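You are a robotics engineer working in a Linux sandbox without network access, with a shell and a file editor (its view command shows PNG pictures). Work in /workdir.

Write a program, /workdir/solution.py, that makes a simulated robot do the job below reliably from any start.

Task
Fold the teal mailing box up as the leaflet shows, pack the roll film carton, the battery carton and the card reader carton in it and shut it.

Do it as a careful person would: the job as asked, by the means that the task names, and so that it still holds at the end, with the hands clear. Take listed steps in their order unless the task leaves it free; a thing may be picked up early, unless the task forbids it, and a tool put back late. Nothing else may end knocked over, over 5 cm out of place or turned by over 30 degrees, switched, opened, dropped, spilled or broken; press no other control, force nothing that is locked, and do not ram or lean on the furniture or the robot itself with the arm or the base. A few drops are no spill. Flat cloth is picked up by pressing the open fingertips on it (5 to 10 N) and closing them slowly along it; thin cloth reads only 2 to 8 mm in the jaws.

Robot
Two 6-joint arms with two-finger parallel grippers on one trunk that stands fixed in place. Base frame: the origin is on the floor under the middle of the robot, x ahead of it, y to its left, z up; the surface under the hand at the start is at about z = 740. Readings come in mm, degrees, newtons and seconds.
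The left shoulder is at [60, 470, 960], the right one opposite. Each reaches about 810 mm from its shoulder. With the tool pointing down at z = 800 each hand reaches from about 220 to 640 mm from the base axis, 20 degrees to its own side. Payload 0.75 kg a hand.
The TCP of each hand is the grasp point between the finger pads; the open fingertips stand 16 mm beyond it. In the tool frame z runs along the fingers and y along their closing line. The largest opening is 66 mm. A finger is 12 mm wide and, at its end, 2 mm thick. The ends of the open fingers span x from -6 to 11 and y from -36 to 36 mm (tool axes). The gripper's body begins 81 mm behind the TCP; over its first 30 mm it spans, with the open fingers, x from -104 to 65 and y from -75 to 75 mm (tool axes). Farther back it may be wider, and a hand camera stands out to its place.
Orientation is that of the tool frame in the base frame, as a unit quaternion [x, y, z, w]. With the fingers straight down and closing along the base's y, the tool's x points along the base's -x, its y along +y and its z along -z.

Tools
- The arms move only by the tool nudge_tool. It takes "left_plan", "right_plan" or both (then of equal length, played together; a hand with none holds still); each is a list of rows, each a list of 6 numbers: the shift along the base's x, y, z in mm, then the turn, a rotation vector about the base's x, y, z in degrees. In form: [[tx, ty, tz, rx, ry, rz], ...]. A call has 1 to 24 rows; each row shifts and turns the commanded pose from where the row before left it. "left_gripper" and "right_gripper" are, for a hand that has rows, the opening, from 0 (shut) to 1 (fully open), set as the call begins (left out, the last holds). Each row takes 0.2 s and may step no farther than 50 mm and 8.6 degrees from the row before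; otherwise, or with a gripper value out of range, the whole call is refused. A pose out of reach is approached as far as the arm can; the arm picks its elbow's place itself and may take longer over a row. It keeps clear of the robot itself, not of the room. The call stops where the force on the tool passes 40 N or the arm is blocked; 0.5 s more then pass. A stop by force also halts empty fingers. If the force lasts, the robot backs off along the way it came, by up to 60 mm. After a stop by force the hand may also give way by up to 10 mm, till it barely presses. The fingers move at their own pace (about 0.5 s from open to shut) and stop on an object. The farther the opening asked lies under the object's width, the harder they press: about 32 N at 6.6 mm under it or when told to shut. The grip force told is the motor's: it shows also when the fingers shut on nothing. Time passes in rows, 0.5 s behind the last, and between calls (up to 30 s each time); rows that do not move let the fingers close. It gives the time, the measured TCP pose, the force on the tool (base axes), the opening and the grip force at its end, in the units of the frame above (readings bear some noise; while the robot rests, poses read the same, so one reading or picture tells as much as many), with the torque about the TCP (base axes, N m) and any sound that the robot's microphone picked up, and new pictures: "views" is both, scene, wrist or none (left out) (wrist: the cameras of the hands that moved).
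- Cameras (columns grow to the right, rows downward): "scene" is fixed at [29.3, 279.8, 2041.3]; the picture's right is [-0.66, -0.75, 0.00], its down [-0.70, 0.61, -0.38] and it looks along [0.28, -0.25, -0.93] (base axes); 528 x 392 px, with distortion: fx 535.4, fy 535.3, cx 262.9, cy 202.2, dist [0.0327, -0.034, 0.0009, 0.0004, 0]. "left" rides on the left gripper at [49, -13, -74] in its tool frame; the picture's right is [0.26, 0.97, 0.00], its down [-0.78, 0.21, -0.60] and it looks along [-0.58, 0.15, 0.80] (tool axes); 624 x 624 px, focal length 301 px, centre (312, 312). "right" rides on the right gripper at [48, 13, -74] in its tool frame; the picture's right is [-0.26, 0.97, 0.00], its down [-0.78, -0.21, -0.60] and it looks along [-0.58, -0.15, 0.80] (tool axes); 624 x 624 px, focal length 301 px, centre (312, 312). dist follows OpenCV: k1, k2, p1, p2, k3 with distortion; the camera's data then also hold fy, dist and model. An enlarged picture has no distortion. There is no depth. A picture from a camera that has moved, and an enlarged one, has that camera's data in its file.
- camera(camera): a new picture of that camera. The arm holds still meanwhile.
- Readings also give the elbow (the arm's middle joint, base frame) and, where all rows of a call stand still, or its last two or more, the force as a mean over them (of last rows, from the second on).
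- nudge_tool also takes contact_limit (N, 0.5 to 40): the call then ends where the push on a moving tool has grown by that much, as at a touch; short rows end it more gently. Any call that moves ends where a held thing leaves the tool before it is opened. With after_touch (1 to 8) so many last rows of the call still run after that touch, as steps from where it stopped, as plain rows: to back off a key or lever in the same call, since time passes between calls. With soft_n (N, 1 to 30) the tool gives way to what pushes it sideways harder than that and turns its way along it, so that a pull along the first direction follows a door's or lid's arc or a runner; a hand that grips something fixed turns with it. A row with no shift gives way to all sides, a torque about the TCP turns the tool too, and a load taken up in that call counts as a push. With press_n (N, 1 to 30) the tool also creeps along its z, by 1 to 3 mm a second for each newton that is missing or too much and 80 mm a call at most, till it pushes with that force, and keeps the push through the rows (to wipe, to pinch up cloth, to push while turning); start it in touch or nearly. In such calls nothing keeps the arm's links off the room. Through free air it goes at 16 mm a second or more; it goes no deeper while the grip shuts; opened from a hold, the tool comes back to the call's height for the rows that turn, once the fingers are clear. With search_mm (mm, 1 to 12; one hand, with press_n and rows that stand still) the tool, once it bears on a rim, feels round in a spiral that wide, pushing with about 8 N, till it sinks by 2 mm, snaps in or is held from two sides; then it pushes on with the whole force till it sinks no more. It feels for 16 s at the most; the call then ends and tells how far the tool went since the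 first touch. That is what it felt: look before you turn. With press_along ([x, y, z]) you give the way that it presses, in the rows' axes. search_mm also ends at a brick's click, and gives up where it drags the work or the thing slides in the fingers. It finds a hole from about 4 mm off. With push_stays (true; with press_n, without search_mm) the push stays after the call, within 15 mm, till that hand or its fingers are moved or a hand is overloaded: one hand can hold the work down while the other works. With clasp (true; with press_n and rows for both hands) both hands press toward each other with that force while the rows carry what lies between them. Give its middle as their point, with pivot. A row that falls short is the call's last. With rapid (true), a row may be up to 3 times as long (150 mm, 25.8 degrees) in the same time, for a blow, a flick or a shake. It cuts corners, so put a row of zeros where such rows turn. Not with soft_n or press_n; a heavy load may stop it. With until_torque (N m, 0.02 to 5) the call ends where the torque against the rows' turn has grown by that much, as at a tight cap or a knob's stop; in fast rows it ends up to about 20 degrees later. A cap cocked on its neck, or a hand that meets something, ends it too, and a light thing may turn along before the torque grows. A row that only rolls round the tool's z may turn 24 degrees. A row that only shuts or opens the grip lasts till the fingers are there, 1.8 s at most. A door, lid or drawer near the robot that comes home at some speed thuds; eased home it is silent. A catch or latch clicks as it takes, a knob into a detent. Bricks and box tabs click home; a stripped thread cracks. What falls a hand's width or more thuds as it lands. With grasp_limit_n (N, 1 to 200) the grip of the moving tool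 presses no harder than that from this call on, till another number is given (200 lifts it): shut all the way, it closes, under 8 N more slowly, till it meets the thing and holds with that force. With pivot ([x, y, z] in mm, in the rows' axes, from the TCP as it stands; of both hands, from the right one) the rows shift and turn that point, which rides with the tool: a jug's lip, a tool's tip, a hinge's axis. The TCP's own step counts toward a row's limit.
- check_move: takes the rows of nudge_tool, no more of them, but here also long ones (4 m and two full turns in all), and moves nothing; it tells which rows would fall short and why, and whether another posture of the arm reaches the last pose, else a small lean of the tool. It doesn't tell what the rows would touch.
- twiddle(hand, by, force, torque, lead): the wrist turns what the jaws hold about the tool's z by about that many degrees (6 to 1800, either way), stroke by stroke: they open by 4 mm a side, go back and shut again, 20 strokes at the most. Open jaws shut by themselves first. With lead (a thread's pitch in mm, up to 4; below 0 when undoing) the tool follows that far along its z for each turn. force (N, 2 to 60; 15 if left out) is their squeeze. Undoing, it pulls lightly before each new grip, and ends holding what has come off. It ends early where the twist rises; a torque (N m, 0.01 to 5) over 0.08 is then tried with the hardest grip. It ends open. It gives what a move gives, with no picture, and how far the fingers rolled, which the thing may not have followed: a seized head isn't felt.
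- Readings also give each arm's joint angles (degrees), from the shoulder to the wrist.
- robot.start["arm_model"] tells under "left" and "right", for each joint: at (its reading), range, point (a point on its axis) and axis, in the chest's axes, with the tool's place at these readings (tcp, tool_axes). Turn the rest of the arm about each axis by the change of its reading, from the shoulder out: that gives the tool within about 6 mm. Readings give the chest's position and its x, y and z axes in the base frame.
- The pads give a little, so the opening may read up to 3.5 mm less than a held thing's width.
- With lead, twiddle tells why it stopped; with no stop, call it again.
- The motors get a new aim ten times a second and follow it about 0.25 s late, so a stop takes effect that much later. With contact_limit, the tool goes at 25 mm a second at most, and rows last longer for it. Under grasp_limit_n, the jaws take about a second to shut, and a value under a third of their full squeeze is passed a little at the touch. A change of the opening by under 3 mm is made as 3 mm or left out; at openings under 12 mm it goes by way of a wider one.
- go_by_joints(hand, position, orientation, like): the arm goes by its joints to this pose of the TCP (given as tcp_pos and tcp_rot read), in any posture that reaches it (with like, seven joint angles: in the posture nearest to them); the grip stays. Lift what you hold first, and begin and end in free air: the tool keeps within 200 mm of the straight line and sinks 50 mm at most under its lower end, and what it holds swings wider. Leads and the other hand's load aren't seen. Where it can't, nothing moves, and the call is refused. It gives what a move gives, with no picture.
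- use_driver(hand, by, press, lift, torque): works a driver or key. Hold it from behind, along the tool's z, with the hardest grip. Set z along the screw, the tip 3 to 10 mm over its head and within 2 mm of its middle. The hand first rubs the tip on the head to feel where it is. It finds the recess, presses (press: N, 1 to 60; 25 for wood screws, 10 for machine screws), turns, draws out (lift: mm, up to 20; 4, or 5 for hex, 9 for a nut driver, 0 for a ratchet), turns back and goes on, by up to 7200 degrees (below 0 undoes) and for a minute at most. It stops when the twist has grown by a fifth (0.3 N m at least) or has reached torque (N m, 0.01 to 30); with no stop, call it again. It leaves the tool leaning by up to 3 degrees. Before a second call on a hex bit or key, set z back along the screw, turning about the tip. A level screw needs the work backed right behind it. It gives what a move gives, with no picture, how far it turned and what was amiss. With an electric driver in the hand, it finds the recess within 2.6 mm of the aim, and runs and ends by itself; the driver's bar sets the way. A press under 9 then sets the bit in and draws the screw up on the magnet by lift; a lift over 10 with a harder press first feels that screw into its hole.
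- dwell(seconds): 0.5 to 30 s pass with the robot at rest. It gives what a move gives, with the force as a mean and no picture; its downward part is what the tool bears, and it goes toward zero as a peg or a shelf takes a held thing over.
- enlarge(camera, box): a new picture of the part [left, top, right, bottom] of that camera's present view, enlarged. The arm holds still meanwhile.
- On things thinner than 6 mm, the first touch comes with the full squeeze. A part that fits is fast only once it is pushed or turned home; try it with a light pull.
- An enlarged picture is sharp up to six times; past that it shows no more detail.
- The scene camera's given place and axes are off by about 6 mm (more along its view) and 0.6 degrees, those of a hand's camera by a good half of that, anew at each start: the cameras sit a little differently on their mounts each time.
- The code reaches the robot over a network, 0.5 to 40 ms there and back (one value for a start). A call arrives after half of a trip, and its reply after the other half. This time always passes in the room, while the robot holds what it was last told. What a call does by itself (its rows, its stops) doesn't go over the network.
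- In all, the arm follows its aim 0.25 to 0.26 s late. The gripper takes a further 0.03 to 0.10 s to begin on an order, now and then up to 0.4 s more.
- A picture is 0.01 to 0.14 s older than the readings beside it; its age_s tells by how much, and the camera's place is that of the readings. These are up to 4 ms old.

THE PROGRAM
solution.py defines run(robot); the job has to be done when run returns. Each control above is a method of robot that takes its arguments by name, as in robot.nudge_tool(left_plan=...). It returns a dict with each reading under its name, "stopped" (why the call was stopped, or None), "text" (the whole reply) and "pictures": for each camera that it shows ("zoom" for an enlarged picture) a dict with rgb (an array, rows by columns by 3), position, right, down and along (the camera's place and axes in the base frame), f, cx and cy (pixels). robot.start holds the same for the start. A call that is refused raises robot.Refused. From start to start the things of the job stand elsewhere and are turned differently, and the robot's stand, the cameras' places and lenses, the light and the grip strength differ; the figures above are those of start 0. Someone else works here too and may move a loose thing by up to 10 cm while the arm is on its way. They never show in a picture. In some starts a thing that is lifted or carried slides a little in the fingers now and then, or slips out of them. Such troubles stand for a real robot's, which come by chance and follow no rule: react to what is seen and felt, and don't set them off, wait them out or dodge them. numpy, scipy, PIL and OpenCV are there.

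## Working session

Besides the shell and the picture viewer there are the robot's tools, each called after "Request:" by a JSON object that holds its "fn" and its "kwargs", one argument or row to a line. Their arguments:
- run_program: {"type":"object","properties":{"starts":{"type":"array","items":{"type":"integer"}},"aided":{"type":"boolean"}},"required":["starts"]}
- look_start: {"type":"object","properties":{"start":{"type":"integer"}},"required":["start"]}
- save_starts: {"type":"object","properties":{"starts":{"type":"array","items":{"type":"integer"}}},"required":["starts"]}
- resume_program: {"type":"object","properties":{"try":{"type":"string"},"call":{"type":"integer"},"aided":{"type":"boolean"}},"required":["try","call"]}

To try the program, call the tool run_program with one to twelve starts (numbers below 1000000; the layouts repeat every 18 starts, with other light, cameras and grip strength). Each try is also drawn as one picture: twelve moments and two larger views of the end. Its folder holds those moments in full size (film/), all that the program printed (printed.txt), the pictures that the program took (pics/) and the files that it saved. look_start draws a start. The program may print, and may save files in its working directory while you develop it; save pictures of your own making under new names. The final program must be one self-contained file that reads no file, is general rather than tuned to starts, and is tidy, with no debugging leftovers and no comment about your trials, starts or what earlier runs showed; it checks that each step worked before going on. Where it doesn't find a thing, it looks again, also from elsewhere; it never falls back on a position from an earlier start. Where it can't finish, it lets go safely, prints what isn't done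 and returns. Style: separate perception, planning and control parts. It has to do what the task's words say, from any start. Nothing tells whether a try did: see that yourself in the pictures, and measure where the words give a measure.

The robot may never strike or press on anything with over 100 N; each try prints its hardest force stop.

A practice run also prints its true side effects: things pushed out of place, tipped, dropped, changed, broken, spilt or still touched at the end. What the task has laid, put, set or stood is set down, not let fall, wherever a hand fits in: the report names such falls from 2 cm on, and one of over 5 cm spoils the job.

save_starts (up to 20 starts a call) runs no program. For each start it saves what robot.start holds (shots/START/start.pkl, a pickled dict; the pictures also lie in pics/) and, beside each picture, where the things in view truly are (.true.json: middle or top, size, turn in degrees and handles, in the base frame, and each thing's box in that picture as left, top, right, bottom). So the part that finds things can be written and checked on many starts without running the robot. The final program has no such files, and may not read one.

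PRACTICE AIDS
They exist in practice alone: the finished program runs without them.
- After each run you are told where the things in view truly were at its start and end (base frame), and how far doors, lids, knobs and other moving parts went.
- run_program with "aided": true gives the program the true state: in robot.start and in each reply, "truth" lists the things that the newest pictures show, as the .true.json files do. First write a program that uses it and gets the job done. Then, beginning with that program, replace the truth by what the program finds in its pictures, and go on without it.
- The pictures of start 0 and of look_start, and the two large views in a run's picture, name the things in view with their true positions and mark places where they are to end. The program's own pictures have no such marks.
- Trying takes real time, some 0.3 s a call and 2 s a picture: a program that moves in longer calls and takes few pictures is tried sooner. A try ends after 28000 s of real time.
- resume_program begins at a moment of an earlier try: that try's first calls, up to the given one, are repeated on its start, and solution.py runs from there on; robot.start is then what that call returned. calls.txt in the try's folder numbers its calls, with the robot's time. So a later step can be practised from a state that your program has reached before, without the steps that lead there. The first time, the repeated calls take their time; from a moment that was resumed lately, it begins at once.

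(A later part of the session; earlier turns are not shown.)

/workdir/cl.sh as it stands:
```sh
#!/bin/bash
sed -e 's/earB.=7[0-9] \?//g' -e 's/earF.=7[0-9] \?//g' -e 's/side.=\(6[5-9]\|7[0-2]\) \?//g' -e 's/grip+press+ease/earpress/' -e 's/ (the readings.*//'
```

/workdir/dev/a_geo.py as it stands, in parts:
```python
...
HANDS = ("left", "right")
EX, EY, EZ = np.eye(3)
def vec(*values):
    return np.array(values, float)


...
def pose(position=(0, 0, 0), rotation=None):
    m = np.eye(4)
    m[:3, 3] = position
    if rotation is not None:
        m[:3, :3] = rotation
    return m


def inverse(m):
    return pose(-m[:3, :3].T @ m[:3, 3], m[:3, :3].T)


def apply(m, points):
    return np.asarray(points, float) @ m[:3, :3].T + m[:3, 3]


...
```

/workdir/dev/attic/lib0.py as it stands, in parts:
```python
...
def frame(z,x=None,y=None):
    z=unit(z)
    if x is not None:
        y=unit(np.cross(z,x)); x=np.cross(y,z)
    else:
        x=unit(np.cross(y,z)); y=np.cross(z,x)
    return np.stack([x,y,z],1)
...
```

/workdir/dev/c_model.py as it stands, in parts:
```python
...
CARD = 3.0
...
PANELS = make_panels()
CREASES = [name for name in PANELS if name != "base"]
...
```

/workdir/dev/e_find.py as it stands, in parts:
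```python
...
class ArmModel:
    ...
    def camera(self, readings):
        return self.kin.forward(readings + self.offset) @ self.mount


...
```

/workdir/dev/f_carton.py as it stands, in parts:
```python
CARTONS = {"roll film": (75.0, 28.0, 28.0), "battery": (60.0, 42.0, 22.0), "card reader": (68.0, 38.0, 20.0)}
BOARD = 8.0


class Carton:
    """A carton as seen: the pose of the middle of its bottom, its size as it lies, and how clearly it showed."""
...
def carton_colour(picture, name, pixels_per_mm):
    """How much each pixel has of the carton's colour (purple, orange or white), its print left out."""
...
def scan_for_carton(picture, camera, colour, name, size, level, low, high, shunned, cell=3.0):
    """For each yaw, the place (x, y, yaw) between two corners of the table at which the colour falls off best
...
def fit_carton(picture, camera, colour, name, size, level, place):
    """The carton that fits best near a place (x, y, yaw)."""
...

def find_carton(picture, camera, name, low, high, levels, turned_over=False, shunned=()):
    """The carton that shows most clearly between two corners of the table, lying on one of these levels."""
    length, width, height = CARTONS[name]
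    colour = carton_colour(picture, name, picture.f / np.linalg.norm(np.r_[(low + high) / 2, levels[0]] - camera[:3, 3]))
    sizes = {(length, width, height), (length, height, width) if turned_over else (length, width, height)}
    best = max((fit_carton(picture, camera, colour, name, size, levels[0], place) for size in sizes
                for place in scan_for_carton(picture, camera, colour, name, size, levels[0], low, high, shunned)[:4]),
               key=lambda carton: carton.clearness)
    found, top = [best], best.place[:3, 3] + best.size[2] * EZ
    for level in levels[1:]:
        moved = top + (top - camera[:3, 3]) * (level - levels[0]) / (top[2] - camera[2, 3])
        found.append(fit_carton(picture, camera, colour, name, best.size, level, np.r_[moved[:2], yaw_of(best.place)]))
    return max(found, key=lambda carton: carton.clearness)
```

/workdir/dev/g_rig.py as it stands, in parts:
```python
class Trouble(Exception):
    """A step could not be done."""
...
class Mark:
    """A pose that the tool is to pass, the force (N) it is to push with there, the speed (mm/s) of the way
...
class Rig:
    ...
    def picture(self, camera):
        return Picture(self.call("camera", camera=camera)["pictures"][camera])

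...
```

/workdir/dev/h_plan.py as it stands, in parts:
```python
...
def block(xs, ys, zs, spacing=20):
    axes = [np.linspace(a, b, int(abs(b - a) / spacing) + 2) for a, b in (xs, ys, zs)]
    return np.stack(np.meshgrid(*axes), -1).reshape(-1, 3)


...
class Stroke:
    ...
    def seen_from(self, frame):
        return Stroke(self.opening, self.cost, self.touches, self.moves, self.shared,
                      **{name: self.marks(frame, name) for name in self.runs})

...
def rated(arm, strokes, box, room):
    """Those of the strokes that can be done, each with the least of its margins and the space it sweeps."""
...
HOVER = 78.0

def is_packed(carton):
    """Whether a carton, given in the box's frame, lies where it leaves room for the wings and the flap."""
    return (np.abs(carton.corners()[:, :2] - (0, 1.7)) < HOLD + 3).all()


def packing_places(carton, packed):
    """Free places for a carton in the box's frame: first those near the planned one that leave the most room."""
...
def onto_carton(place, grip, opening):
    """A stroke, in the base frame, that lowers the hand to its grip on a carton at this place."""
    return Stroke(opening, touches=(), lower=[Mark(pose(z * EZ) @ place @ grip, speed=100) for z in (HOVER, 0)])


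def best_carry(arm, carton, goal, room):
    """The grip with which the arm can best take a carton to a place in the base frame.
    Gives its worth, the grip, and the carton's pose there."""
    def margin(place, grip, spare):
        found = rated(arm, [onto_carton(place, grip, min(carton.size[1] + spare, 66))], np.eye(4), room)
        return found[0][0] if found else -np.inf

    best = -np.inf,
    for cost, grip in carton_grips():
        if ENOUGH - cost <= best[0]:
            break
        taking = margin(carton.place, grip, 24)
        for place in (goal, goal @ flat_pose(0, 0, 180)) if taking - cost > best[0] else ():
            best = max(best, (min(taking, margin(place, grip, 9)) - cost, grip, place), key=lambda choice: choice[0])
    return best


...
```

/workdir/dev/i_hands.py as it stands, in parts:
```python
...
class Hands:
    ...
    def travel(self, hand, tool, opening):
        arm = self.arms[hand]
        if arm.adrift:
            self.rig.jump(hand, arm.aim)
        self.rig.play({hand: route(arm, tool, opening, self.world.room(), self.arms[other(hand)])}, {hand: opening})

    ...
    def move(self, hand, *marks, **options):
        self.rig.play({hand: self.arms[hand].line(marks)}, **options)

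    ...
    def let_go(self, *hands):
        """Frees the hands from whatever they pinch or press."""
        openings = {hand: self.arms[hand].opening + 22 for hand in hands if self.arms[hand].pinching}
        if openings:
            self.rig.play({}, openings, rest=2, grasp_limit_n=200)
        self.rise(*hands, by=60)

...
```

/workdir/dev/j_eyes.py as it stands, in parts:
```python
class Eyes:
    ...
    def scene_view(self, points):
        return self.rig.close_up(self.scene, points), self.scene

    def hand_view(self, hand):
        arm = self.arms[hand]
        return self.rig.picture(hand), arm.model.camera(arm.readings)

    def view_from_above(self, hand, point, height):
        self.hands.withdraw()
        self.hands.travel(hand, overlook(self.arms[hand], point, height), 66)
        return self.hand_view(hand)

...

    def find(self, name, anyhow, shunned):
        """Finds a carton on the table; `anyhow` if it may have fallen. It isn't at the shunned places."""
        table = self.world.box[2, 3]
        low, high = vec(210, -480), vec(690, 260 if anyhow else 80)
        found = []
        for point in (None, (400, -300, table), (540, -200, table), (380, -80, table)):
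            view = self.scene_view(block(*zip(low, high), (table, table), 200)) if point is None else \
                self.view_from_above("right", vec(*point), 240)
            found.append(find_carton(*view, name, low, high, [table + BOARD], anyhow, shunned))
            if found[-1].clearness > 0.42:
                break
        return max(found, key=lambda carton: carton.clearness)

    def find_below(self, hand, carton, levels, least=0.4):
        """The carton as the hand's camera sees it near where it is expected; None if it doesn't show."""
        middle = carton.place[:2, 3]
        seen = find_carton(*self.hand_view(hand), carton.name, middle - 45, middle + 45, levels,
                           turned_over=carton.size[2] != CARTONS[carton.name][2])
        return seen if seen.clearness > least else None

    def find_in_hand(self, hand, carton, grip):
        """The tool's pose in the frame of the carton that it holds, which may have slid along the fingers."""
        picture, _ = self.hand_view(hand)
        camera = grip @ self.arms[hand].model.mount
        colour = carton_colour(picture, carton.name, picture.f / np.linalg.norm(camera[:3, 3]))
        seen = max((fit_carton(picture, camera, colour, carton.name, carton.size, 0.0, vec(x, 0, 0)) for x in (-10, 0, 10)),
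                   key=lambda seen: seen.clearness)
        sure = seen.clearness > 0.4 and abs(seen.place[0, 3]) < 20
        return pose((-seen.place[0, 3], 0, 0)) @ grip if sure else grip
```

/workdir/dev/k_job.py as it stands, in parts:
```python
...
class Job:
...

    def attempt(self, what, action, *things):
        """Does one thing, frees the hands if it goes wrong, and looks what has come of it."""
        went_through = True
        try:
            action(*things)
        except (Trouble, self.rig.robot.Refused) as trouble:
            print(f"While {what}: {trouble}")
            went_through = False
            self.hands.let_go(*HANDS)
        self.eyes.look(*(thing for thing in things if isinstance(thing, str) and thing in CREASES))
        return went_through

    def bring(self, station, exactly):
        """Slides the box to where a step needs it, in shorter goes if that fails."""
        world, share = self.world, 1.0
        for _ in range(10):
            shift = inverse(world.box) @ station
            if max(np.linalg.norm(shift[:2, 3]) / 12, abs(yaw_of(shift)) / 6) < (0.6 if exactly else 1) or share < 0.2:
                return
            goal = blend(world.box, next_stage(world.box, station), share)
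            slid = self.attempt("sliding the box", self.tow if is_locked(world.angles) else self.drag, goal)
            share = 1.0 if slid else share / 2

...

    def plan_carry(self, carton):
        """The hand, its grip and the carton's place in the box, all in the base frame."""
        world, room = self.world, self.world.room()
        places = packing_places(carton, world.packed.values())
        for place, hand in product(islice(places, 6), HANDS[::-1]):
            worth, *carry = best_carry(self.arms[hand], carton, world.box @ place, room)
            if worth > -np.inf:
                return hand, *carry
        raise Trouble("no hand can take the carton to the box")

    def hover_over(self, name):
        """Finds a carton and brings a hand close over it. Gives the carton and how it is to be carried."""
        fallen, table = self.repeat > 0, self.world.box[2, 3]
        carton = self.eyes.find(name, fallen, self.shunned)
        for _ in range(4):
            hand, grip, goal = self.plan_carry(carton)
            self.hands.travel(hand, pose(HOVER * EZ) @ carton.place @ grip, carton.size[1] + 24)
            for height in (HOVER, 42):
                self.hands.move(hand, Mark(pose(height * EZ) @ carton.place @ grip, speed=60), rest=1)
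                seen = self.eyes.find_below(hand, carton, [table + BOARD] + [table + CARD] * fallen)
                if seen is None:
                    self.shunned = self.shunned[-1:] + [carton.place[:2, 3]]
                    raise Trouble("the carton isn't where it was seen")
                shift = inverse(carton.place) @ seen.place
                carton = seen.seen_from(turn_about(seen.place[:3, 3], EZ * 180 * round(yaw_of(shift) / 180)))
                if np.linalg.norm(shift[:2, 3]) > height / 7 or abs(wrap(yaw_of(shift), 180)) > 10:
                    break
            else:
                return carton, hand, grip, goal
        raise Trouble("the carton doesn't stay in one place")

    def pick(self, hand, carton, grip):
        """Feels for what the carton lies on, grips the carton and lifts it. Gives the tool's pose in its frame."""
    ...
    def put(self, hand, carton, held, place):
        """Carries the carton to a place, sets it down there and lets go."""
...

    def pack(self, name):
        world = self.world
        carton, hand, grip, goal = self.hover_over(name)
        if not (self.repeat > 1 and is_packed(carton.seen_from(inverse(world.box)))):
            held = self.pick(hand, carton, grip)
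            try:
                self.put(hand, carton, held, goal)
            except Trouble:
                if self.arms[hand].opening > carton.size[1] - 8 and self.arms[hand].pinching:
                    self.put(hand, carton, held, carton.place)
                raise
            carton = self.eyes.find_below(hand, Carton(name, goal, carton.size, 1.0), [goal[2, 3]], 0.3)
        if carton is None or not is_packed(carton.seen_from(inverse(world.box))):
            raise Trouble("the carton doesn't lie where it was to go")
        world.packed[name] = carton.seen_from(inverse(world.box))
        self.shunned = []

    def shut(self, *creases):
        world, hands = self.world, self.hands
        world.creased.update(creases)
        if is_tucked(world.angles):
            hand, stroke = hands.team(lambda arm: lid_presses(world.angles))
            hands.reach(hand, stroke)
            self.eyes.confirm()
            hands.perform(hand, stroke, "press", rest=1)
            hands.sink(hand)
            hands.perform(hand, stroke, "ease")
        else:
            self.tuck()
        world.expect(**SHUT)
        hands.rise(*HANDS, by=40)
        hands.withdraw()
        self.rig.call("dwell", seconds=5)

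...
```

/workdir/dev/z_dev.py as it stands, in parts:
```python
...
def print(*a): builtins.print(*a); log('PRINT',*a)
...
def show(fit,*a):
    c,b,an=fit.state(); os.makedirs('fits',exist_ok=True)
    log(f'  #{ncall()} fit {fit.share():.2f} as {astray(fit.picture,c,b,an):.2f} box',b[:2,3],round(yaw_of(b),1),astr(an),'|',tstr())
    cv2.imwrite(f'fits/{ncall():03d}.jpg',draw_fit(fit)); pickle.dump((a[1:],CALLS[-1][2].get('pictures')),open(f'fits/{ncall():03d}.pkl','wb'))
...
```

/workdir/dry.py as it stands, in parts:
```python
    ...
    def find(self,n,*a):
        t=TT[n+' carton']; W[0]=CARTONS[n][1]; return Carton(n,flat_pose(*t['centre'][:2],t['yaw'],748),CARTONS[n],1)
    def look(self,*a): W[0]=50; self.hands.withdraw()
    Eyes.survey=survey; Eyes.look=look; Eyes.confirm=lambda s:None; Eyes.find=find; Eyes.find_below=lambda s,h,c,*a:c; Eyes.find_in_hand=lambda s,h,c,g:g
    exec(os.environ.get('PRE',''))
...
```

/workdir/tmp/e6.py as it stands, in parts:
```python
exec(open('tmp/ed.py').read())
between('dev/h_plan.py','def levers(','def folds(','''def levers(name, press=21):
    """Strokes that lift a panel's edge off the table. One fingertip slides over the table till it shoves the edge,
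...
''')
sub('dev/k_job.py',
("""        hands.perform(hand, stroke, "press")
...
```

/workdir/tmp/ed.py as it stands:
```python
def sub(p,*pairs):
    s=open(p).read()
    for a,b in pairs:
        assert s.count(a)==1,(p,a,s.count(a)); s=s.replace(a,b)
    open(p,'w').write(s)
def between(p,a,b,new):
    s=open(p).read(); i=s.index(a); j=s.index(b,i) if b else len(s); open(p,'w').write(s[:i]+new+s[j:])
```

Request:
{"fn": "resume_program", "kwargs": {
  "try": "070_start31",
  "call": 463,
  "aided": true
}}

```text
start 31: the program ran to its end; ended at 1411 s after 158 calls; force stops 0; side effects: order reader was dropped, not set down; card reader carton was let fall 7 cm into its place; picture: runs/073_start31/film.png
truly, at the start (base frame, mm): teal mailing box middle [341.0, 126.0, 741.0], turned -11.0 degrees; roll film carton middle [502.0, -159.0, 762.0], turned 93.0 degrees; teal mailing box inside top [341.0, 128.0, 743.0], turned -11.0 degrees; battery carton middle [417.0, -155.0, 759.0], turned 84.0 degrees; card reader carton middle [332.0, -159.0, 758.0], turned 92.0 degrees; teal mailing box right side middle [452.0, 105.0, 741.0], turned to -0.0 degrees (shut 90.0, open 0.0); teal mailing box back wall middle [359.0, 223.0, 741.0], turned to -0.0 degrees (shut 90.0, open 0.0); teal mailing box right back ear middle [470.0, 201.0, 741.0], turned to 0.0 degrees (shut 90.0, open 0.0); teal mailing box front wall middle [323.0, 29.0, 741.0], turned to -0.0 degrees (shut 90.0, open 0.0); teal mailing box right front ear middle [434.0, 10.0, 741.0], turned to -0.0 degrees (shut 90.0, open 0.0); teal mailing box left side middle [230.0, 147.0, 741.0], turned to -0.0 degrees (shut 90.0, open 0.0); teal mailing box wall top middle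 [317.0, 0.0, 741.0], turned to -0.0 degrees (shut 90.0, open 0.0); teal mailing box lid middle [376.0, 314.0, 741.0], turned to 0.0 degrees (shut 90.0, open 0.0); teal mailing box left back ear middle [248.0, 243.0, 741.0], turned to 0.0 degrees (shut 90.0, open 0.0); teal mailing box right lid wing middle [477.0, 299.0, 741.0], turned to 0.0 degrees (shut 90.0, open 0.0); teal mailing box inner wall middle [312.0, -29.0, 741.0], turned to -0.0 degrees (shut 90.0, open 0.0)
truly, at the end (base frame, mm): teal mailing box middle [328.0, 24.0, 741.0], turned 0.0 degrees; roll film carton middle [328.0, 60.0, 757.0], turned -180.0 degrees; teal mailing box inside top [328.0, 26.0, 743.0], turned 0.0 degrees; battery carton middle [296.0, 9.0, 754.0], turned -90.0 degrees; card reader carton middle [356.0, 6.0, 753.0], turned 91.0 degrees; yellow plug middle [439.0, -351.0, 747.0], turned -90.0 degrees; green plug middle [447.0, -314.0, 746.0], turned -90.0 degrees; white plug middle [450.0, -280.0, 745.0], turned -90.0 degrees; mail order work board middle [418.0, -158.0, 744.0], turned 89.0 degrees; yellow lead middle [620.0, -350.0, 743.0]; green lead middle [620.0, -315.0, 743.0]
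truly, parts that move: teal mailing box right side turns from 90 (shut) to 0 (open) degrees: -0 at the start, -0 to 139.7 on the way, 88.7 at the end; teal mailing box back wall turns from 90 (shut) to 0 (open) degrees: -0 at the start, -1.3 to 18.3 on the way, 17.3 at the end; teal mailing box right back ear turns from 90 (shut) to 0 (open) degrees: 0 at the start, -9.1 to 172 on the way, 90.1 at the end; teal mailing box front wall turns from 90 (shut) to 0 (open) degrees: -0 at the start, -0.2 to 91.3 on the way, 89.6 at the end; teal mailing box right front ear turns from 90 (shut) to 0 (open) degrees: -0 at the start, -9.1 to 141.6 on the way, 89.6 at the end; teal mailing box left side turns from 90 (shut) to 0 (open) degrees: -0 at the start, -0 to 141.4 on the way, 88.7 at the end; teal mailing box wall top turns from 90 (shut) to 0 (open) degrees: -0 at the start, -1.1 to 90.4 on the way, 76.8 at the end; teal mailing box lid turns from 90 (shut) to 0 (open) degrees: 0 at the start, -0.4 to 3.2 on the way, -0.4 at the end
While packing the roll film carton: a move was cut short: stopped in row 1 (right hand): the held thing left the tool; the commanded pose is now the measured one
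While packing the battery carton: test drop
While packing the card reader carton: test drop
While packing the card reader carton: no hand can take the carton to the box
While packing the card reader carton: no hand can take the carton to the box
While packing the card reader carton: no hand can take the carton to the box
While packing the card reader carton: no hand can take the carton to the box
While packing the card reader carton: no hand can take the carton to the box
Not done: packing the card reader carton, shutting the lid, pressing the front wall home
```

```bash
cd /workdir; cat runs/$(ls runs | tail -1)/log.txt | ./cl.sh | sed -E 's/(front|top|inner|ear[FB][LR]|side[LR]|wing[LR])=[0-9]+ ?//g' | grep -vE 'worth| grip | slide | ease |#[0-9]+  R' | cut -c1-125 | awk '/ pick /{c++; if(c>0){l=$0; next}} {if(l){print l; l=""}; print}'
```

```text
== #463 t=0 real=1547 packing the roll film carton 1
  #464 carton roll film [ 506.8 -155.2  747.2] 93.3 28.0 c0.39 | T ([502.0, -159.0, 762.0], 93.0, 0)
  #466 carton roll film [ 515.  -150.5  747.2] 93.7 28.0 c0.46 | T ([502.0, -159.0, 762.0], 93.0, 0)
  #469 carton roll film [ 508.4 -153.5  747.2] 93.4 28.0 c0.51 | T ([502.0, -159.0, 762.0], 93.0, 0)
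  #471 carton roll film [ 508.3 -154.4  747.2] 93.3 28.0 c0.47 | T ([502.0, -159.0, 762.0], 93.0, 0)
  #478 pick R[180 -196 41] e[2 -4 -3] F[-2 -1 -5] o29.1 T 329 38 -1 
  #479 !! stopped in row 1 (right hand): the held thing left the tool; the commanded pose is now the measured one
PRINT While packing the roll film carton: a move was cut short: stopped in row 1 (right hand): the held thing left the tool; 
  #484 fit 0.87 as 0.02 box [331.   42.2] -0.4 back=18 flap=50 | T 329 38 -1 
== #484 t=1175 real=1589 packing the roll film carton 2
  #485 carton roll film [ 511.4 -156.6  747.2] 93.4 28.0 c0.39 | T ([507.0, -161.0, 762.0], 93.0, 0)
  #487 carton roll film [ 518.9 -152.   747.2] 93.8 28.0 c0.46 | T ([507.0, -161.0, 762.0], 93.0, 0)
  #490 carton roll film [ 512.8 -155.1  747.2] 93.2 28.0 c0.51 | T ([507.0, -161.0, 762.0], 93.0, 0)
  #492 carton roll film [ 512.8 -155.5  747.2] 93.2 28.0 c0.48 | T ([507.0, -161.0, 762.0], 93.0, 0)
  #499 pick R[183 -193 43] e[0 -0 -1] F[-1 -1 -4] o28.8 T 329 38 -1 
  #500 put R[-4 37 89] e[-0 -1 -1] F[0 -1 2] o28.8 T 329 38 -1 back=18 
  in hand [-1.2  0.   0. ] 1
  #502 put R[-1 37 16] e[1 -1 -1] F[-0 1 2] o28.8 T 329 38 -1 back=18 
  #503 put R[-1 37 11] e[1 -1 -1] F[4 10 10] o28.7 T 329 38 -1 back=18 
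  #504 put R[-2 36 8] e[1 -2 -4] F[3 6 3] o36.7 T 329 38 -1 back=18 
  #505 put R[-4 37 90] e[-1 -1 -0] F[-2 -2 -5] o36.7 T 329 38 -1 back=18 
  #506 carton roll film [332.1  78.7 742.2] 179.7 28.0 c0.48 | T ([329.0, 74.0, 757.0], 179.0, 0)
  #508 fit 0.86 as 0.02 box [331.1  42.3] -0.4 back=18 flap=49 | T 329 38 -1 
== #508 t=1211 real=1643 packing the battery carton 1
  #509 carton battery [ 422.2 -150.8  747.2] 84.4 42.0 c0.56 | T ([418.0, -155.0, 759.0], 84.0, 0)
  #512 carton battery [ 423.2 -150.2  747.2] 84.4 42.0 c0.62 | T ([418.0, -155.0, 759.0], 84.0, 0)
  #514 carton battery [ 423.6 -150.2  747.2] 84.4 42.0 c0.51 | T ([418.0, -155.0, 759.0], 84.0, 0)
  #521 pick R[93 -190 40] e[-1 -2 -2] F[-2 -1 -7] o42.1 T 329 38 -1 
PRINT While packing the battery carton: test drop
  #527 fit 0.81 as 0.03 box [331.1  42.3] -0.4 back=18 flap=48 | T 329 38 -1 
== #527 t=1241 real=1685 packing the battery carton 2
  #528 carton battery [342.3  35.1 747.2] 89.3 42.0 c0.47 | T ([342.0, 28.0, 754.0], -91.0, 180)
  #531 carton battery [345.1  31.1 747.2] 89.9 42.0 c0.66 | T ([342.0, 28.0, 754.0], -91.0, 180)
  #533 carton battery [345.2  30.4 747.2] 89.7 42.0 c0.62 | T ([342.0, 28.0, 754.0], -91.0, 180)
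  #541 pick R[14 -17 35] e[0 -1 -1] F[0 0 -5] o42.2 T 329 39 -1 back=18 
  #542 put R[-32 -22 83] e[-1 -1 -6] F[3 5 2] o42.1 T 329 39 -1 back=18 
  in hand [-3.2  0.   0. ] 180
  #544 put R[-31 -23 15] e[0 1 -0] F[1 3 3] o42.1 T 329 39 -1 back=18 
  #545 put R[-31 -24 11] e[0 -0 1] F[-4 -4 7] o42.1 T 329 39 -1 back=18 
  #546 put R[-32 -26 7] e[-1 -2 -3] F[-3 -7 4] o51.1 T 329 39 -1 back=18 
  #547 put R[-32 -20 89] e[-0 1 0] F[-0 -2 -6] o51.1 T 329 39 -1 back=18 
  #548 carton battery [299.6  28.5 742.2] 89.5 42.0 c0.57 | T ([297.0, 24.0, 754.0], -91.0, 180)
  #550 fit 0.82 as 0.02 box [331.7  43.2] -0.1 back=17 flap=48 | T 329 39 -1 
== #550 t=1274 real=1736 packing the card reader carton 1
  #551 carton card reader [ 336.8 -154.4  747.2] 92.8 38.0 c0.60 | T ([333.0, -159.0, 758.0], 92.0, 0)
  #554 carton card reader [ 338.2 -153.4  747.2] 92.5 38.0 c0.68 | T ([333.0, -159.0, 758.0], 92.0, 0)
  #556 carton card reader [ 338.6 -153.3  747.2] 92.4 38.0 c0.61 | T ([333.0, -159.0, 758.0], 92.0, 0)
  #563 pick R[8 -201 38] e[0 -1 -0] F[-1 -2 -7] o37.1 T 329 39 -1 
PRINT While packing the card reader carton: test drop
  #569 fit 0.78 as 0.02 box [331.7  43.2] -0.1 back=17 flap=48 | T 329 39 -1 
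== #569 t=1305 real=1779 packing the card reader carton 2
  #570 carton card reader [358.2  34.1 747.2] 87.2 38.0 c0.67 | T ([357.0, 21.0, 753.0], 90.0, 0)
PRINT While packing the card reader carton: no hand can take the carton to the box
  #573 fit 0.78 as 0.01 box [331.7  43.2] -0.1 back=17 flap=48 | T 329 39 -1 
== #573 t=1313 real=1793 sliding the box 0 (array([336.,  33.]), -4)
  #581 fit 0.78 as 0.01 box [335.1  33.5] -3.4 back=17 flap=48 | T 332 29 -4 
== #581 t=1330 real=1816 packing the card reader carton 3
  #582 carton card reader [360.5  23.  747.2] 83.1 38.0 c0.66 | T ([359.0, 9.0, 753.0], 87.0, 0)
PRINT While packing the card reader carton: no hand can take the carton to the box
  #585 fit 0.78 as 0.01 box [335.1  33.6] -3.4 back=18 flap=48 | T 332 29 -4 
== #585 t=1337 real=1831 sliding the box 0 (array([325.,  51.]), 4)
  #593 fit 0.73 as 0.04 box [325.3  50.6] 3.8 back=17 flap=48 | T 323 46 3 
== #593 t=1354 real=1855 packing the card reader carton 4
  #594 carton card reader [352.8  42.8 747.2] 91.8 38.0 c0.67 | T ([352.0, 30.0, 753.0], 94.0, 0)
PRINT While packing the card reader carton: no hand can take the carton to the box
  #597 fit 0.71 as 0.05 box [325.3  50.6] 3.8 back=17 flap=48 | T 323 46 3 
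== #597 t=1361 real=1869 sliding the box 0 (array([330.,  43.]), 0)
  #605 fit 0.79 as 0.02 box [330.4  42.9] 0.5 back=17 flap=48 | T 328 38 0 
== #605 t=1378 real=1895 packing the card reader carton 5
  #606 carton card reader [357.1  33.9 747.2] 88.0 38.0 c0.66 | T ([356.0, 20.0, 753.0], 90.0, 0)
PRINT While packing the card reader carton: no hand can take the carton to the box
  #609 fit 0.79 as 0.02 box [330.5  42.9] 0.5 back=17 flap=48 | T 328 38 0 
== #609 t=1386 real=1911 sliding the box 0 (array([330.,  28.]), 0)
  #617 fit 0.78 as 0.02 box [330.7  28.7] 0.6 back=16 flap=48 | T 328 24 0 
== #617 t=1403 real=1935 packing the card reader carton 6
  #618 carton card reader [358.   19.9 747.2] 89.8 38.0 c0.67 | T ([356.0, 6.0, 753.0], 91.0, 0)
PRINT While packing the card reader carton: no hand can take the carton to the box
  #621 fit 0.80 as 0.02 box [330.7  28.7] 0.6 back=16 flap=48 | T 328 24 0 
PRINT Not done: packing the card reader carton, shutting the lid, pressing the front wall home
end real s 1949 t 1411.4 {'packing the roll film carton': 2, 'packing the battery carton': 2, 'packing the card reader carton
```

```bash
cd /workdir && python3 - <<'E'
exec(open('tmp/ed.py').read())
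between('dev/f_carton.py','def find_carton(','    length, width, height','''def find_carton(picture, camera, name, low, high, level, turned_over=False, shunned=()):
    """The carton that shows most clearly between two corners of the table, lying on this level."""
''')
s=open('dev/f_carton.py').read(); i=s.index('    colour = carton_colour(picture, name, picture.f / np.linalg.norm(np.r_[(low')
open('dev/f_carton.py','w').write(s[:i]+'''    colour = carton_colour(picture, name, picture.f / np.linalg.norm(np.r_[(low + high) / 2, level] - camera[:3, 3]))
    sizes = {(length, width, height), (length, height, width) if turned_over else (length, width, height)}
    return max((fit_carton(picture, camera, colour, name, size, level, place) for size in sizes
                for place in scan_for_carton(picture, camera, colour, name, size, level, low, high, shunned)[:4]),
               key=lambda carton: carton.clearness)


''')
between('dev/j_eyes.py','    def find(self, name, anyhow','    def find_in_hand','''    def find(self, name, anyhow, shunned):
        """Finds a carton on the table; `anyhow` if it may have fallen, even into the box. It isn't at the shunned
        places."""
        box, table = self.world.box, self.world.box[2, 3]
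        low, high = vec(210, -480), vec(690, 260 if anyhow else 80)
        found = []
        for point in (None, (400, -300, table), (540, -200, table), (380, -80, table)):
            view = self.scene_view(block(*zip(low, high), (table, table), 200)) if point is None else \\
                self.view_from_above("right", vec(*point), 240)
            carton = find_carton(*view, name, low, high, table + BOARD, anyhow, shunned)
            if is_over_base(apply(inverse(box), carton.place[:3, 3])):
                carton = find_carton(*view, name, carton.place[:2, 3] - 20, carton.place[:2, 3] + 20, table + CARD, anyhow)
            found.append(carton)
            if carton.clearness > CLEAR:
                break
        return max(found, key=lambda carton: carton.clearness)

    def find_below(self, hand, carton, least=0.4):
        """The carton as the hand's camera sees it near where it is expected; None if it doesn't show."""
        middle, level = carton.place[:2, 3], carton.place[2, 3]
        seen = find_carton(*self.hand_view(hand), carton.name, middle - 45, middle + 45, level,
                           turned_over=carton.size[2] != CARTONS[carton.name][2])
        return seen if seen.clearness > least else None

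''')
sub('dev/f_carton.py',('BOARD = 8.0\n','BOARD = 8.0\nCLEAR = 0.42\n'))
sub('dev/h_plan.py',('''def is_packed(carton):''','''def is_over_base(point):
    return (np.abs(point[:2]) < PANELS["base"][3].max(0)).all()


def is_packed(carton):'''),
('''def best_carry(arm, carton, goal, room):
    """The grip with which the arm can best take a carton to a place in the base frame.
    Gives its worth, the grip, and the carton's pose there."""
    def margin(place, grip, spare):
        found = rated(arm, [onto_carton(place, grip, min(carton.size[1] + spare, 66))], np.eye(4), room)''',
'''def best_carry(arm, carton, opening, goal, room):
    """The grip with which the arm, its jaws this far open, can best take a carton to a place in the base frame.
    Gives its worth, the grip, and the carton's pose there."""
    def margin(place, grip, opening):
        found = rated(arm, [onto_carton(place, grip, opening)], np.eye(4), room)'''),
('margin(carton.place, grip, 24)','margin(carton.place, grip, opening)'),
('''            best = max(best, (min(taking, margin(place, grip, 9)) - cost, grip, place), key=lambda choice: choice[0])''',
'''            leaving = margin(place, grip, carton.size[1] + 9)
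            best = max(best, (min(taking, leaving) - cost, grip, place), key=lambda choice: choice[0])'''))
between('dev/k_job.py','    def plan_carry','                if seen is None:','''    def plan_carry(self, carton):
        """The hand, its opening, its grip and the carton's place in the box, all in the base frame."""
        world, room = self.world, self.world.room()
        places = list(islice(packing_places(carton, world.packed.values()), 6))
        for spare, place, hand in product((24, 10), places, HANDS[::-1]):
            opening = min(carton.size[1] + spare, 66)
            worth, *carry = best_carry(self.arms[hand], carton, opening, world.box @ place, room)
            if worth > -np.inf:
                return hand, opening, *carry
        raise Trouble("no hand can take the carton to the box")

    def hover_over(self, carton):
        """Brings a hand close over a carton. Gives the carton as seen from there and how it is to be carried."""
        for _ in range(4):
            hand, opening, grip, goal = self.plan_carry(carton)
            self.hands.travel(hand, pose(HOVER * EZ) @ carton.place @ grip, opening)
            for height in (HOVER, 42):
                self.hands.move(hand, Mark(pose(height * EZ) @ carton.place @ grip, speed=60), rest=1)
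                seen = self.eyes.find_below(hand, carton)
''')
between('dev/k_job.py','    def pack(self, name):','    def shut(self','''    def carry(self, carton):
        """Takes a carton to its place in the box, or else back to where it was. Gives it as it is then seen."""
        carton, hand, grip, goal = self.hover_over(carton)
        held = self.pick(hand, carton, grip)
        try:
            self.put(hand, carton, held, goal)
        except Trouble:
            if self.arms[hand].opening > carton.size[1] - 8 and self.arms[hand].pinching:
                self.put(hand, carton, held, carton.place)
            raise
        return self.eyes.find_below(hand, Carton(carton.name, goal, carton.size, 1.0), 0.3)

    def pack(self, name):
        """A carton that already lies well in the box is left there only if it couldn't be set down anew."""
        world = self.world
        carton = self.eyes.find(name, self.repeat > 0, self.shunned)
        if not (self.repeat > 1 and carton.clearness > CLEAR and is_packed(carton.seen_from(inverse(world.box)))):
            carton = self.carry(carton)
        if carton is None or not is_packed(carton.seen_from(inverse(world.box))):
            raise Trouble("the carton doesn't lie where it was to go")
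        world.packed[name] = carton.seen_from(inverse(world.box))
        self.shunned = []

''')
between('dev/k_job.py','    def attempt(self','    def bring(','''    def attempt(self, what, action, *things):
        """Does one thing and looks what has come of it."""
        creases = [thing for thing in things if isinstance(thing, str) and thing in CREASES]
        went_through = self.guarded(what, action, *things)
        if not any(self.guarded("looking at the box", self.eyes.look, *creases) for _ in range(3)):
            raise Trouble("it isn't known how the box stands")
        return went_through

    def guarded(self, what, action, *things):
        """Whether an action goes through. If it doesn't, the hands are freed."""
        try:
            action(*things)
        except (Trouble, self.rig.robot.Refused) as trouble:
            print(f"While {what}: {trouble}")
            with suppress(Trouble):
                self.hands.let_go(*HANDS)
            return False
        return True

''')
E
cat dev/a_geo.py dev/b_kin.py dev/c_model.py; sed -i 's/Eyes.find_below=lambda s,h,c,\*a:c/Eyes.find_below=lambda s,h,c,*a:c/' dry.py
```

```text
import re
from collections import Counter
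from contextlib import suppress
from functools import lru_cache
from itertools import groupby, islice, product, takewhile

import cv2
import numpy as np
from scipy.optimize import least_squares
from scipy.spatial import cKDTree
from scipy.spatial.transform import Rotation

HANDS = ("left", "right")
EX, EY, EZ = np.eye(3)


def vec(*values):
    return np.array(values, float)


def unit(v):
    return np.asarray(v, float) / np.linalg.norm(v)


def turn(rotvec):
    """Rotation matrix of a rotation vector in degrees."""
    x, y, z = np.radians(rotvec)
    angle = np.sqrt(x * x + y * y + z * z)
    if angle < 1e-12:
        return np.eye(3)
    k = np.array([[0, -z, y], [z, 0, -x], [-y, x, 0]]) / angle
    return np.eye(3) + np.sin(angle) * k + (1 - np.cos(angle)) * k @ k


def rotvec(matrix):
    return np.degrees(Rotation.from_matrix(matrix[:3, :3]).as_rotvec())


def pose(position=(0, 0, 0), rotation=None):
    m = np.eye(4)
    m[:3, 3] = position
    if rotation is not None:
        m[:3, :3] = rotation
    return m


def inverse(m):
    return pose(-m[:3, :3].T @ m[:3, 3], m[:3, :3].T)


def apply(m, points):
    return np.asarray(points, float) @ m[:3, :3].T + m[:3, 3]


def turn_about(point, rotation_vector):
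    r = turn(rotation_vector)
    return pose(point - r @ point, r)


def flat_pose(x, y, yaw, z=0.0):
    return pose((x, y, z), turn((0, 0, yaw)))


def yaw_of(m):
    return np.degrees(np.arctan2(m[1, 0], m[0, 0]))


def wrap(angle, period=360.0):
    return (angle + period / 2) % period - period / 2


def blend(a, b, s):
    """The pose at the fraction s of the way from a to b."""
    return pose(a[:3, 3] + s * (b[:3, 3] - a[:3, 3]),
                turn(s * rotvec(b[:3, :3] @ a[:3, :3].T)) @ a[:3, :3])


def sind(a):
    return np.sin(np.radians(a))


def cosd(a):
    return np.cos(np.radians(a))


class Kinematics:
    """Six joints with a spherical wrist; angles in degrees."""

    UPPER = vec(59.5, 0, 300)
    FOREARM = 300.0
    HAND = 199.75
    LOW = vec(-175, -104, 2, -175, -105, -175)
    HIGH = vec(175, 70, 178, 175, 126, 175)

    def __init__(self, hand):
        self.sign = -1.0 if hand == "left" else 1.0
        self.shoulder = vec(60, -470 * self.sign, 960)

    def chain(self, q):
        """Tool pose, and a point and the direction of each joint's axis."""
        local = (self.sign * EZ, EY, EY, self.sign * EZ, EY, self.sign * EZ)
        links = (0 * EZ, self.UPPER, self.FOREARM * EZ, 0 * EZ, 0 * EZ, self.HAND * EZ)
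        p, r, points, axes = self.shoulder, np.eye(3), [], []
        for angle, axis, link in zip(q, local, links):
            points.append(p)
            axes.append(r @ axis)
            r = r @ turn(axis * angle)
            p = p + r @ link
        return pose(p, r), np.array(points), np.array(axes)

    def forward(self, q):
        return self.chain(q)[0]

    def jacobian(self, q):
        """Tool shift (mm) and turn (rad) per radian of each joint."""
        tool, points, axes = self.chain(q)
        return np.vstack([np.cross(axes, tool[:3, 3] - points).T, axes.T])

    def solve(self, tool, near):
        """Joint angles for a tool pose, nearest to `near`; None if out of reach."""
        w = tool[:3, 3] - self.HAND * tool[:3, 2] - self.shoulder
        upper, reach = np.linalg.norm(self.UPPER), np.linalg.norm(w)
        c = (reach ** 2 - upper ** 2 - self.FOREARM ** 2) / (2 * upper * self.FOREARM)
        if abs(c) > 0.995:
            return None
        bend, heading = np.arccos(c), np.arctan2(w[1], w[0])
        lean = np.arctan2(np.hypot(w[0], w[1]), w[2]) - np.arctan2(
            self.FOREARM * np.sin(bend), upper + self.FOREARM * c)
        crook = np.arctan2(self.UPPER[0], self.UPPER[2])
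        arm = np.degrees([self.sign * heading, lean - crook, bend + crook])
        m = (turn(EZ * np.degrees(heading)) @ turn(EY * (arm[1] + arm[2]))).T @ tool[:3, :3]
        found = []
        for flip in (1, -1):
            wrist = np.degrees([self.sign * np.arctan2(flip * m[1, 2], flip * m[0, 2]),
                                flip * np.arccos(np.clip(m[2, 2], -1, 1)),
                                self.sign * np.arctan2(flip * m[2, 1], -flip * m[2, 0])])
            found.append(np.r_[arm, near[3:] + wrap(wrist - near[3:])])
        return min(found, key=lambda q: np.abs(q - near).sum())

    def weight_torques(self, q):
        """The torques (N m) that the arm's own weight puts on its joints."""
        tool, points, axes = self.chain(q)
        masses = (((points[1] + points[2]) / 2, 0.8, 2), ((points[2] + points[3]) / 2, 0.55, 3),
                  (apply(tool, (-12, 0, -110)), 0.75, 6))
        torques = np.zeros(6)
        for centre, mass, joints in masses:
            moments = np.cross(centre - points[:joints], (0, 0, -9.81e-3 * mass))
            torques[:joints] += (moments * axes[:joints]).sum(1)
        return torques

    def margin(self, q):
        """Degrees left to the nearest joint limit."""
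        return -1.0 if q is None else min((q - self.LOW).min(), (self.HIGH - q).min())


TABLE_Z = 740.0
CARD = 3.0
PLATE_X, PLATE_Z = 178.0, 845.0  # the front edge of the plate that carries the arms


def mirrored(half):
    return half + [(-x, y) for x, y in reversed(half)]


def make_panels():
    """name: (parent, point on the crease, crease axis, outline), all in the flat blank's frame."""
    panels = {
        "base": (None, None, None, mirrored([(86.5, -71.5), (86.5, 71.5)])),
        "front": ("base", (0, -71.5), (-1, 0), mirrored([(88.3, -125.6), (88.3, -78), (86.5, -71.5)])),
        "top": ("front", (0, -124.6), (-1, 0), mirrored([(84.5, -131.2), (84.5, -124.6)])),
        "inner": ("top", (0, -131.2), (-1, 0), mirrored(
            [(30.3, -183.3), (32.3, -186.2), (63.5, -186.2), (65.5, -183.3), (81.3, -183.3), (84.3, -131.2)])),
        "back": ("base", (0, 71.5), (1, 0), mirrored([(86.6, 71.5), (86.6, 125.6)])),
        "lid": ("back", (0, 124.9), (1, 0), mirrored([(82.8, 124.9), (82.8, 258.2)])),
        "flap": ("lid", (0, 257.8), (1, 0), mirrored([(77.3, 257.8), (65.5, 302.3)])),
    }
    ear = [(90, 68.3), (138.1, 68.3), (138.1, 108.5), (128.2, 128.4), (90, 128.4)]
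    wing = [(82.2, 131.5), (91.4, 133.5), (100.3, 139.1), (109.3, 149.1), (118.2, 163), (127.2, 181),
            (127.2, 233.7), (82.2, 251.2)]
    side = [(86.5, -69.1), (139.8, -69.1), (139.8, 69.1), (86.5, 69.1)]
    for tag, s in (("L", -1), ("R", 1)):
        panels["side" + tag] = ("base", (s * 86.5, 0), (0, -s), [(s * x, y) for x, y in side][::s])
        panels["wing" + tag] = ("lid", (s * 82.2, 0), (0, -s), [(s * x, y) for x, y in wing][::s])
        for end, e in (("F", -1), ("B", 1)):
            panels["ear" + end + tag] = ("side" + tag, (0, e * 68.3), (e, 0),
                                         [(s * x, e * y) for x, y in ear][::s * e])
    return {name: (parent, parent and vec(*point, CARD / 2), parent and vec(*axis, 0), np.array(outline, float))
            for name, (parent, point, axis, outline) in panels.items()}


PANELS = make_panels()
CREASES = [name for name in PANELS if name != "base"]
SLOTS = [np.array([(s * 29.4, -67.8), (s * 29.4, -63.2), (s * 66.2, -63.2), (s * 66.2, -67.8)][::s])
         for s in (-1, 1)]


def panel_poses(angles):
    """Where each panel's points of the flat blank have gone, in the box's frame."""
    poses = {}
    for name, (parent, point, axis, _) in PANELS.items():
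        poses[name] = poses[parent] @ turn_about(point, axis * angles.get(name, 0.0)) if parent else np.eye(4)
    return poses


LOCKED = dict(front=90.0, top=86.0, inner=94.0, sideL=89.0, sideR=89.0, earFL=90.0, earFR=90.0)
SHUT = dict(back=89.0, lid=90.0, flap=90.0, wingL=90.0, wingR=90.0)


def is_locked(angles):
    """Whether the inner wall is rolled home over the front ears."""
    return angles.get("front", 0) > 80 and angles["top"] + angles["inner"] > 165


def is_tucked(angles):
    """Whether the lid is so far down that its flap is in the box."""
    return angles.get("back", 0) > 70 and angles["back"] + angles["lid"] > 160


def is_shut(angles):
    return angles.get("back", 0) > 80 and angles["back"] + angles["lid"] > 174


def covered(angles):
    """The panels that lie between others."""
    return ("earFL", "earFR") * int(is_locked(angles)) + ("wingL", "wingR", "flap", "earBL", "earBR") * int(is_shut(angles))


def inside(outline, points):
    x, y = points[..., 0, None], points[..., 1, None]
    a, b = outline, np.roll(outline, -1, 0)
    crosses = (a[:, 1] > y) != (b[:, 1] > y)
    at = a[:, 0] + (y - a[:, 1]) * (b[:, 0] - a[:, 0]) / (b[:, 1] - a[:, 1] + 1e-9)
    return (crosses & (x < at)).sum(-1) % 2 == 1


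def make_edges(spacing=4.0):
    """Points on the edges of each panel, the outward normals there, and whether the edge is cut or a crease."""
    edges = {}
    for name, (_, _, _, outline) in PANELS.items():
        points, normals = [], []
        for loop in [outline] + (SLOTS if name == "base" else []):
            for a, b in zip(loop, np.roll(loop, -1, 0)):
                length = np.linalg.norm(b - a)
                count = int((length - 2) / spacing + 0.5)
                for s in (np.arange(count) + 0.5) / max(count, 1):
                    points.append(a + (b - a) * s)
                    normals.append(vec(b[1] - a[1], a[0] - b[0]) / length)
        points, normals = np.array(points), np.array(normals)
        cut = np.ones(len(points), bool)
        for other in PANELS:
            if other != name:
                cut &= ~inside(PANELS[other][3], points + 0.6 * normals)
        edges[name] = (points, normals, cut)
    return edges


EDGES = make_edges()
```

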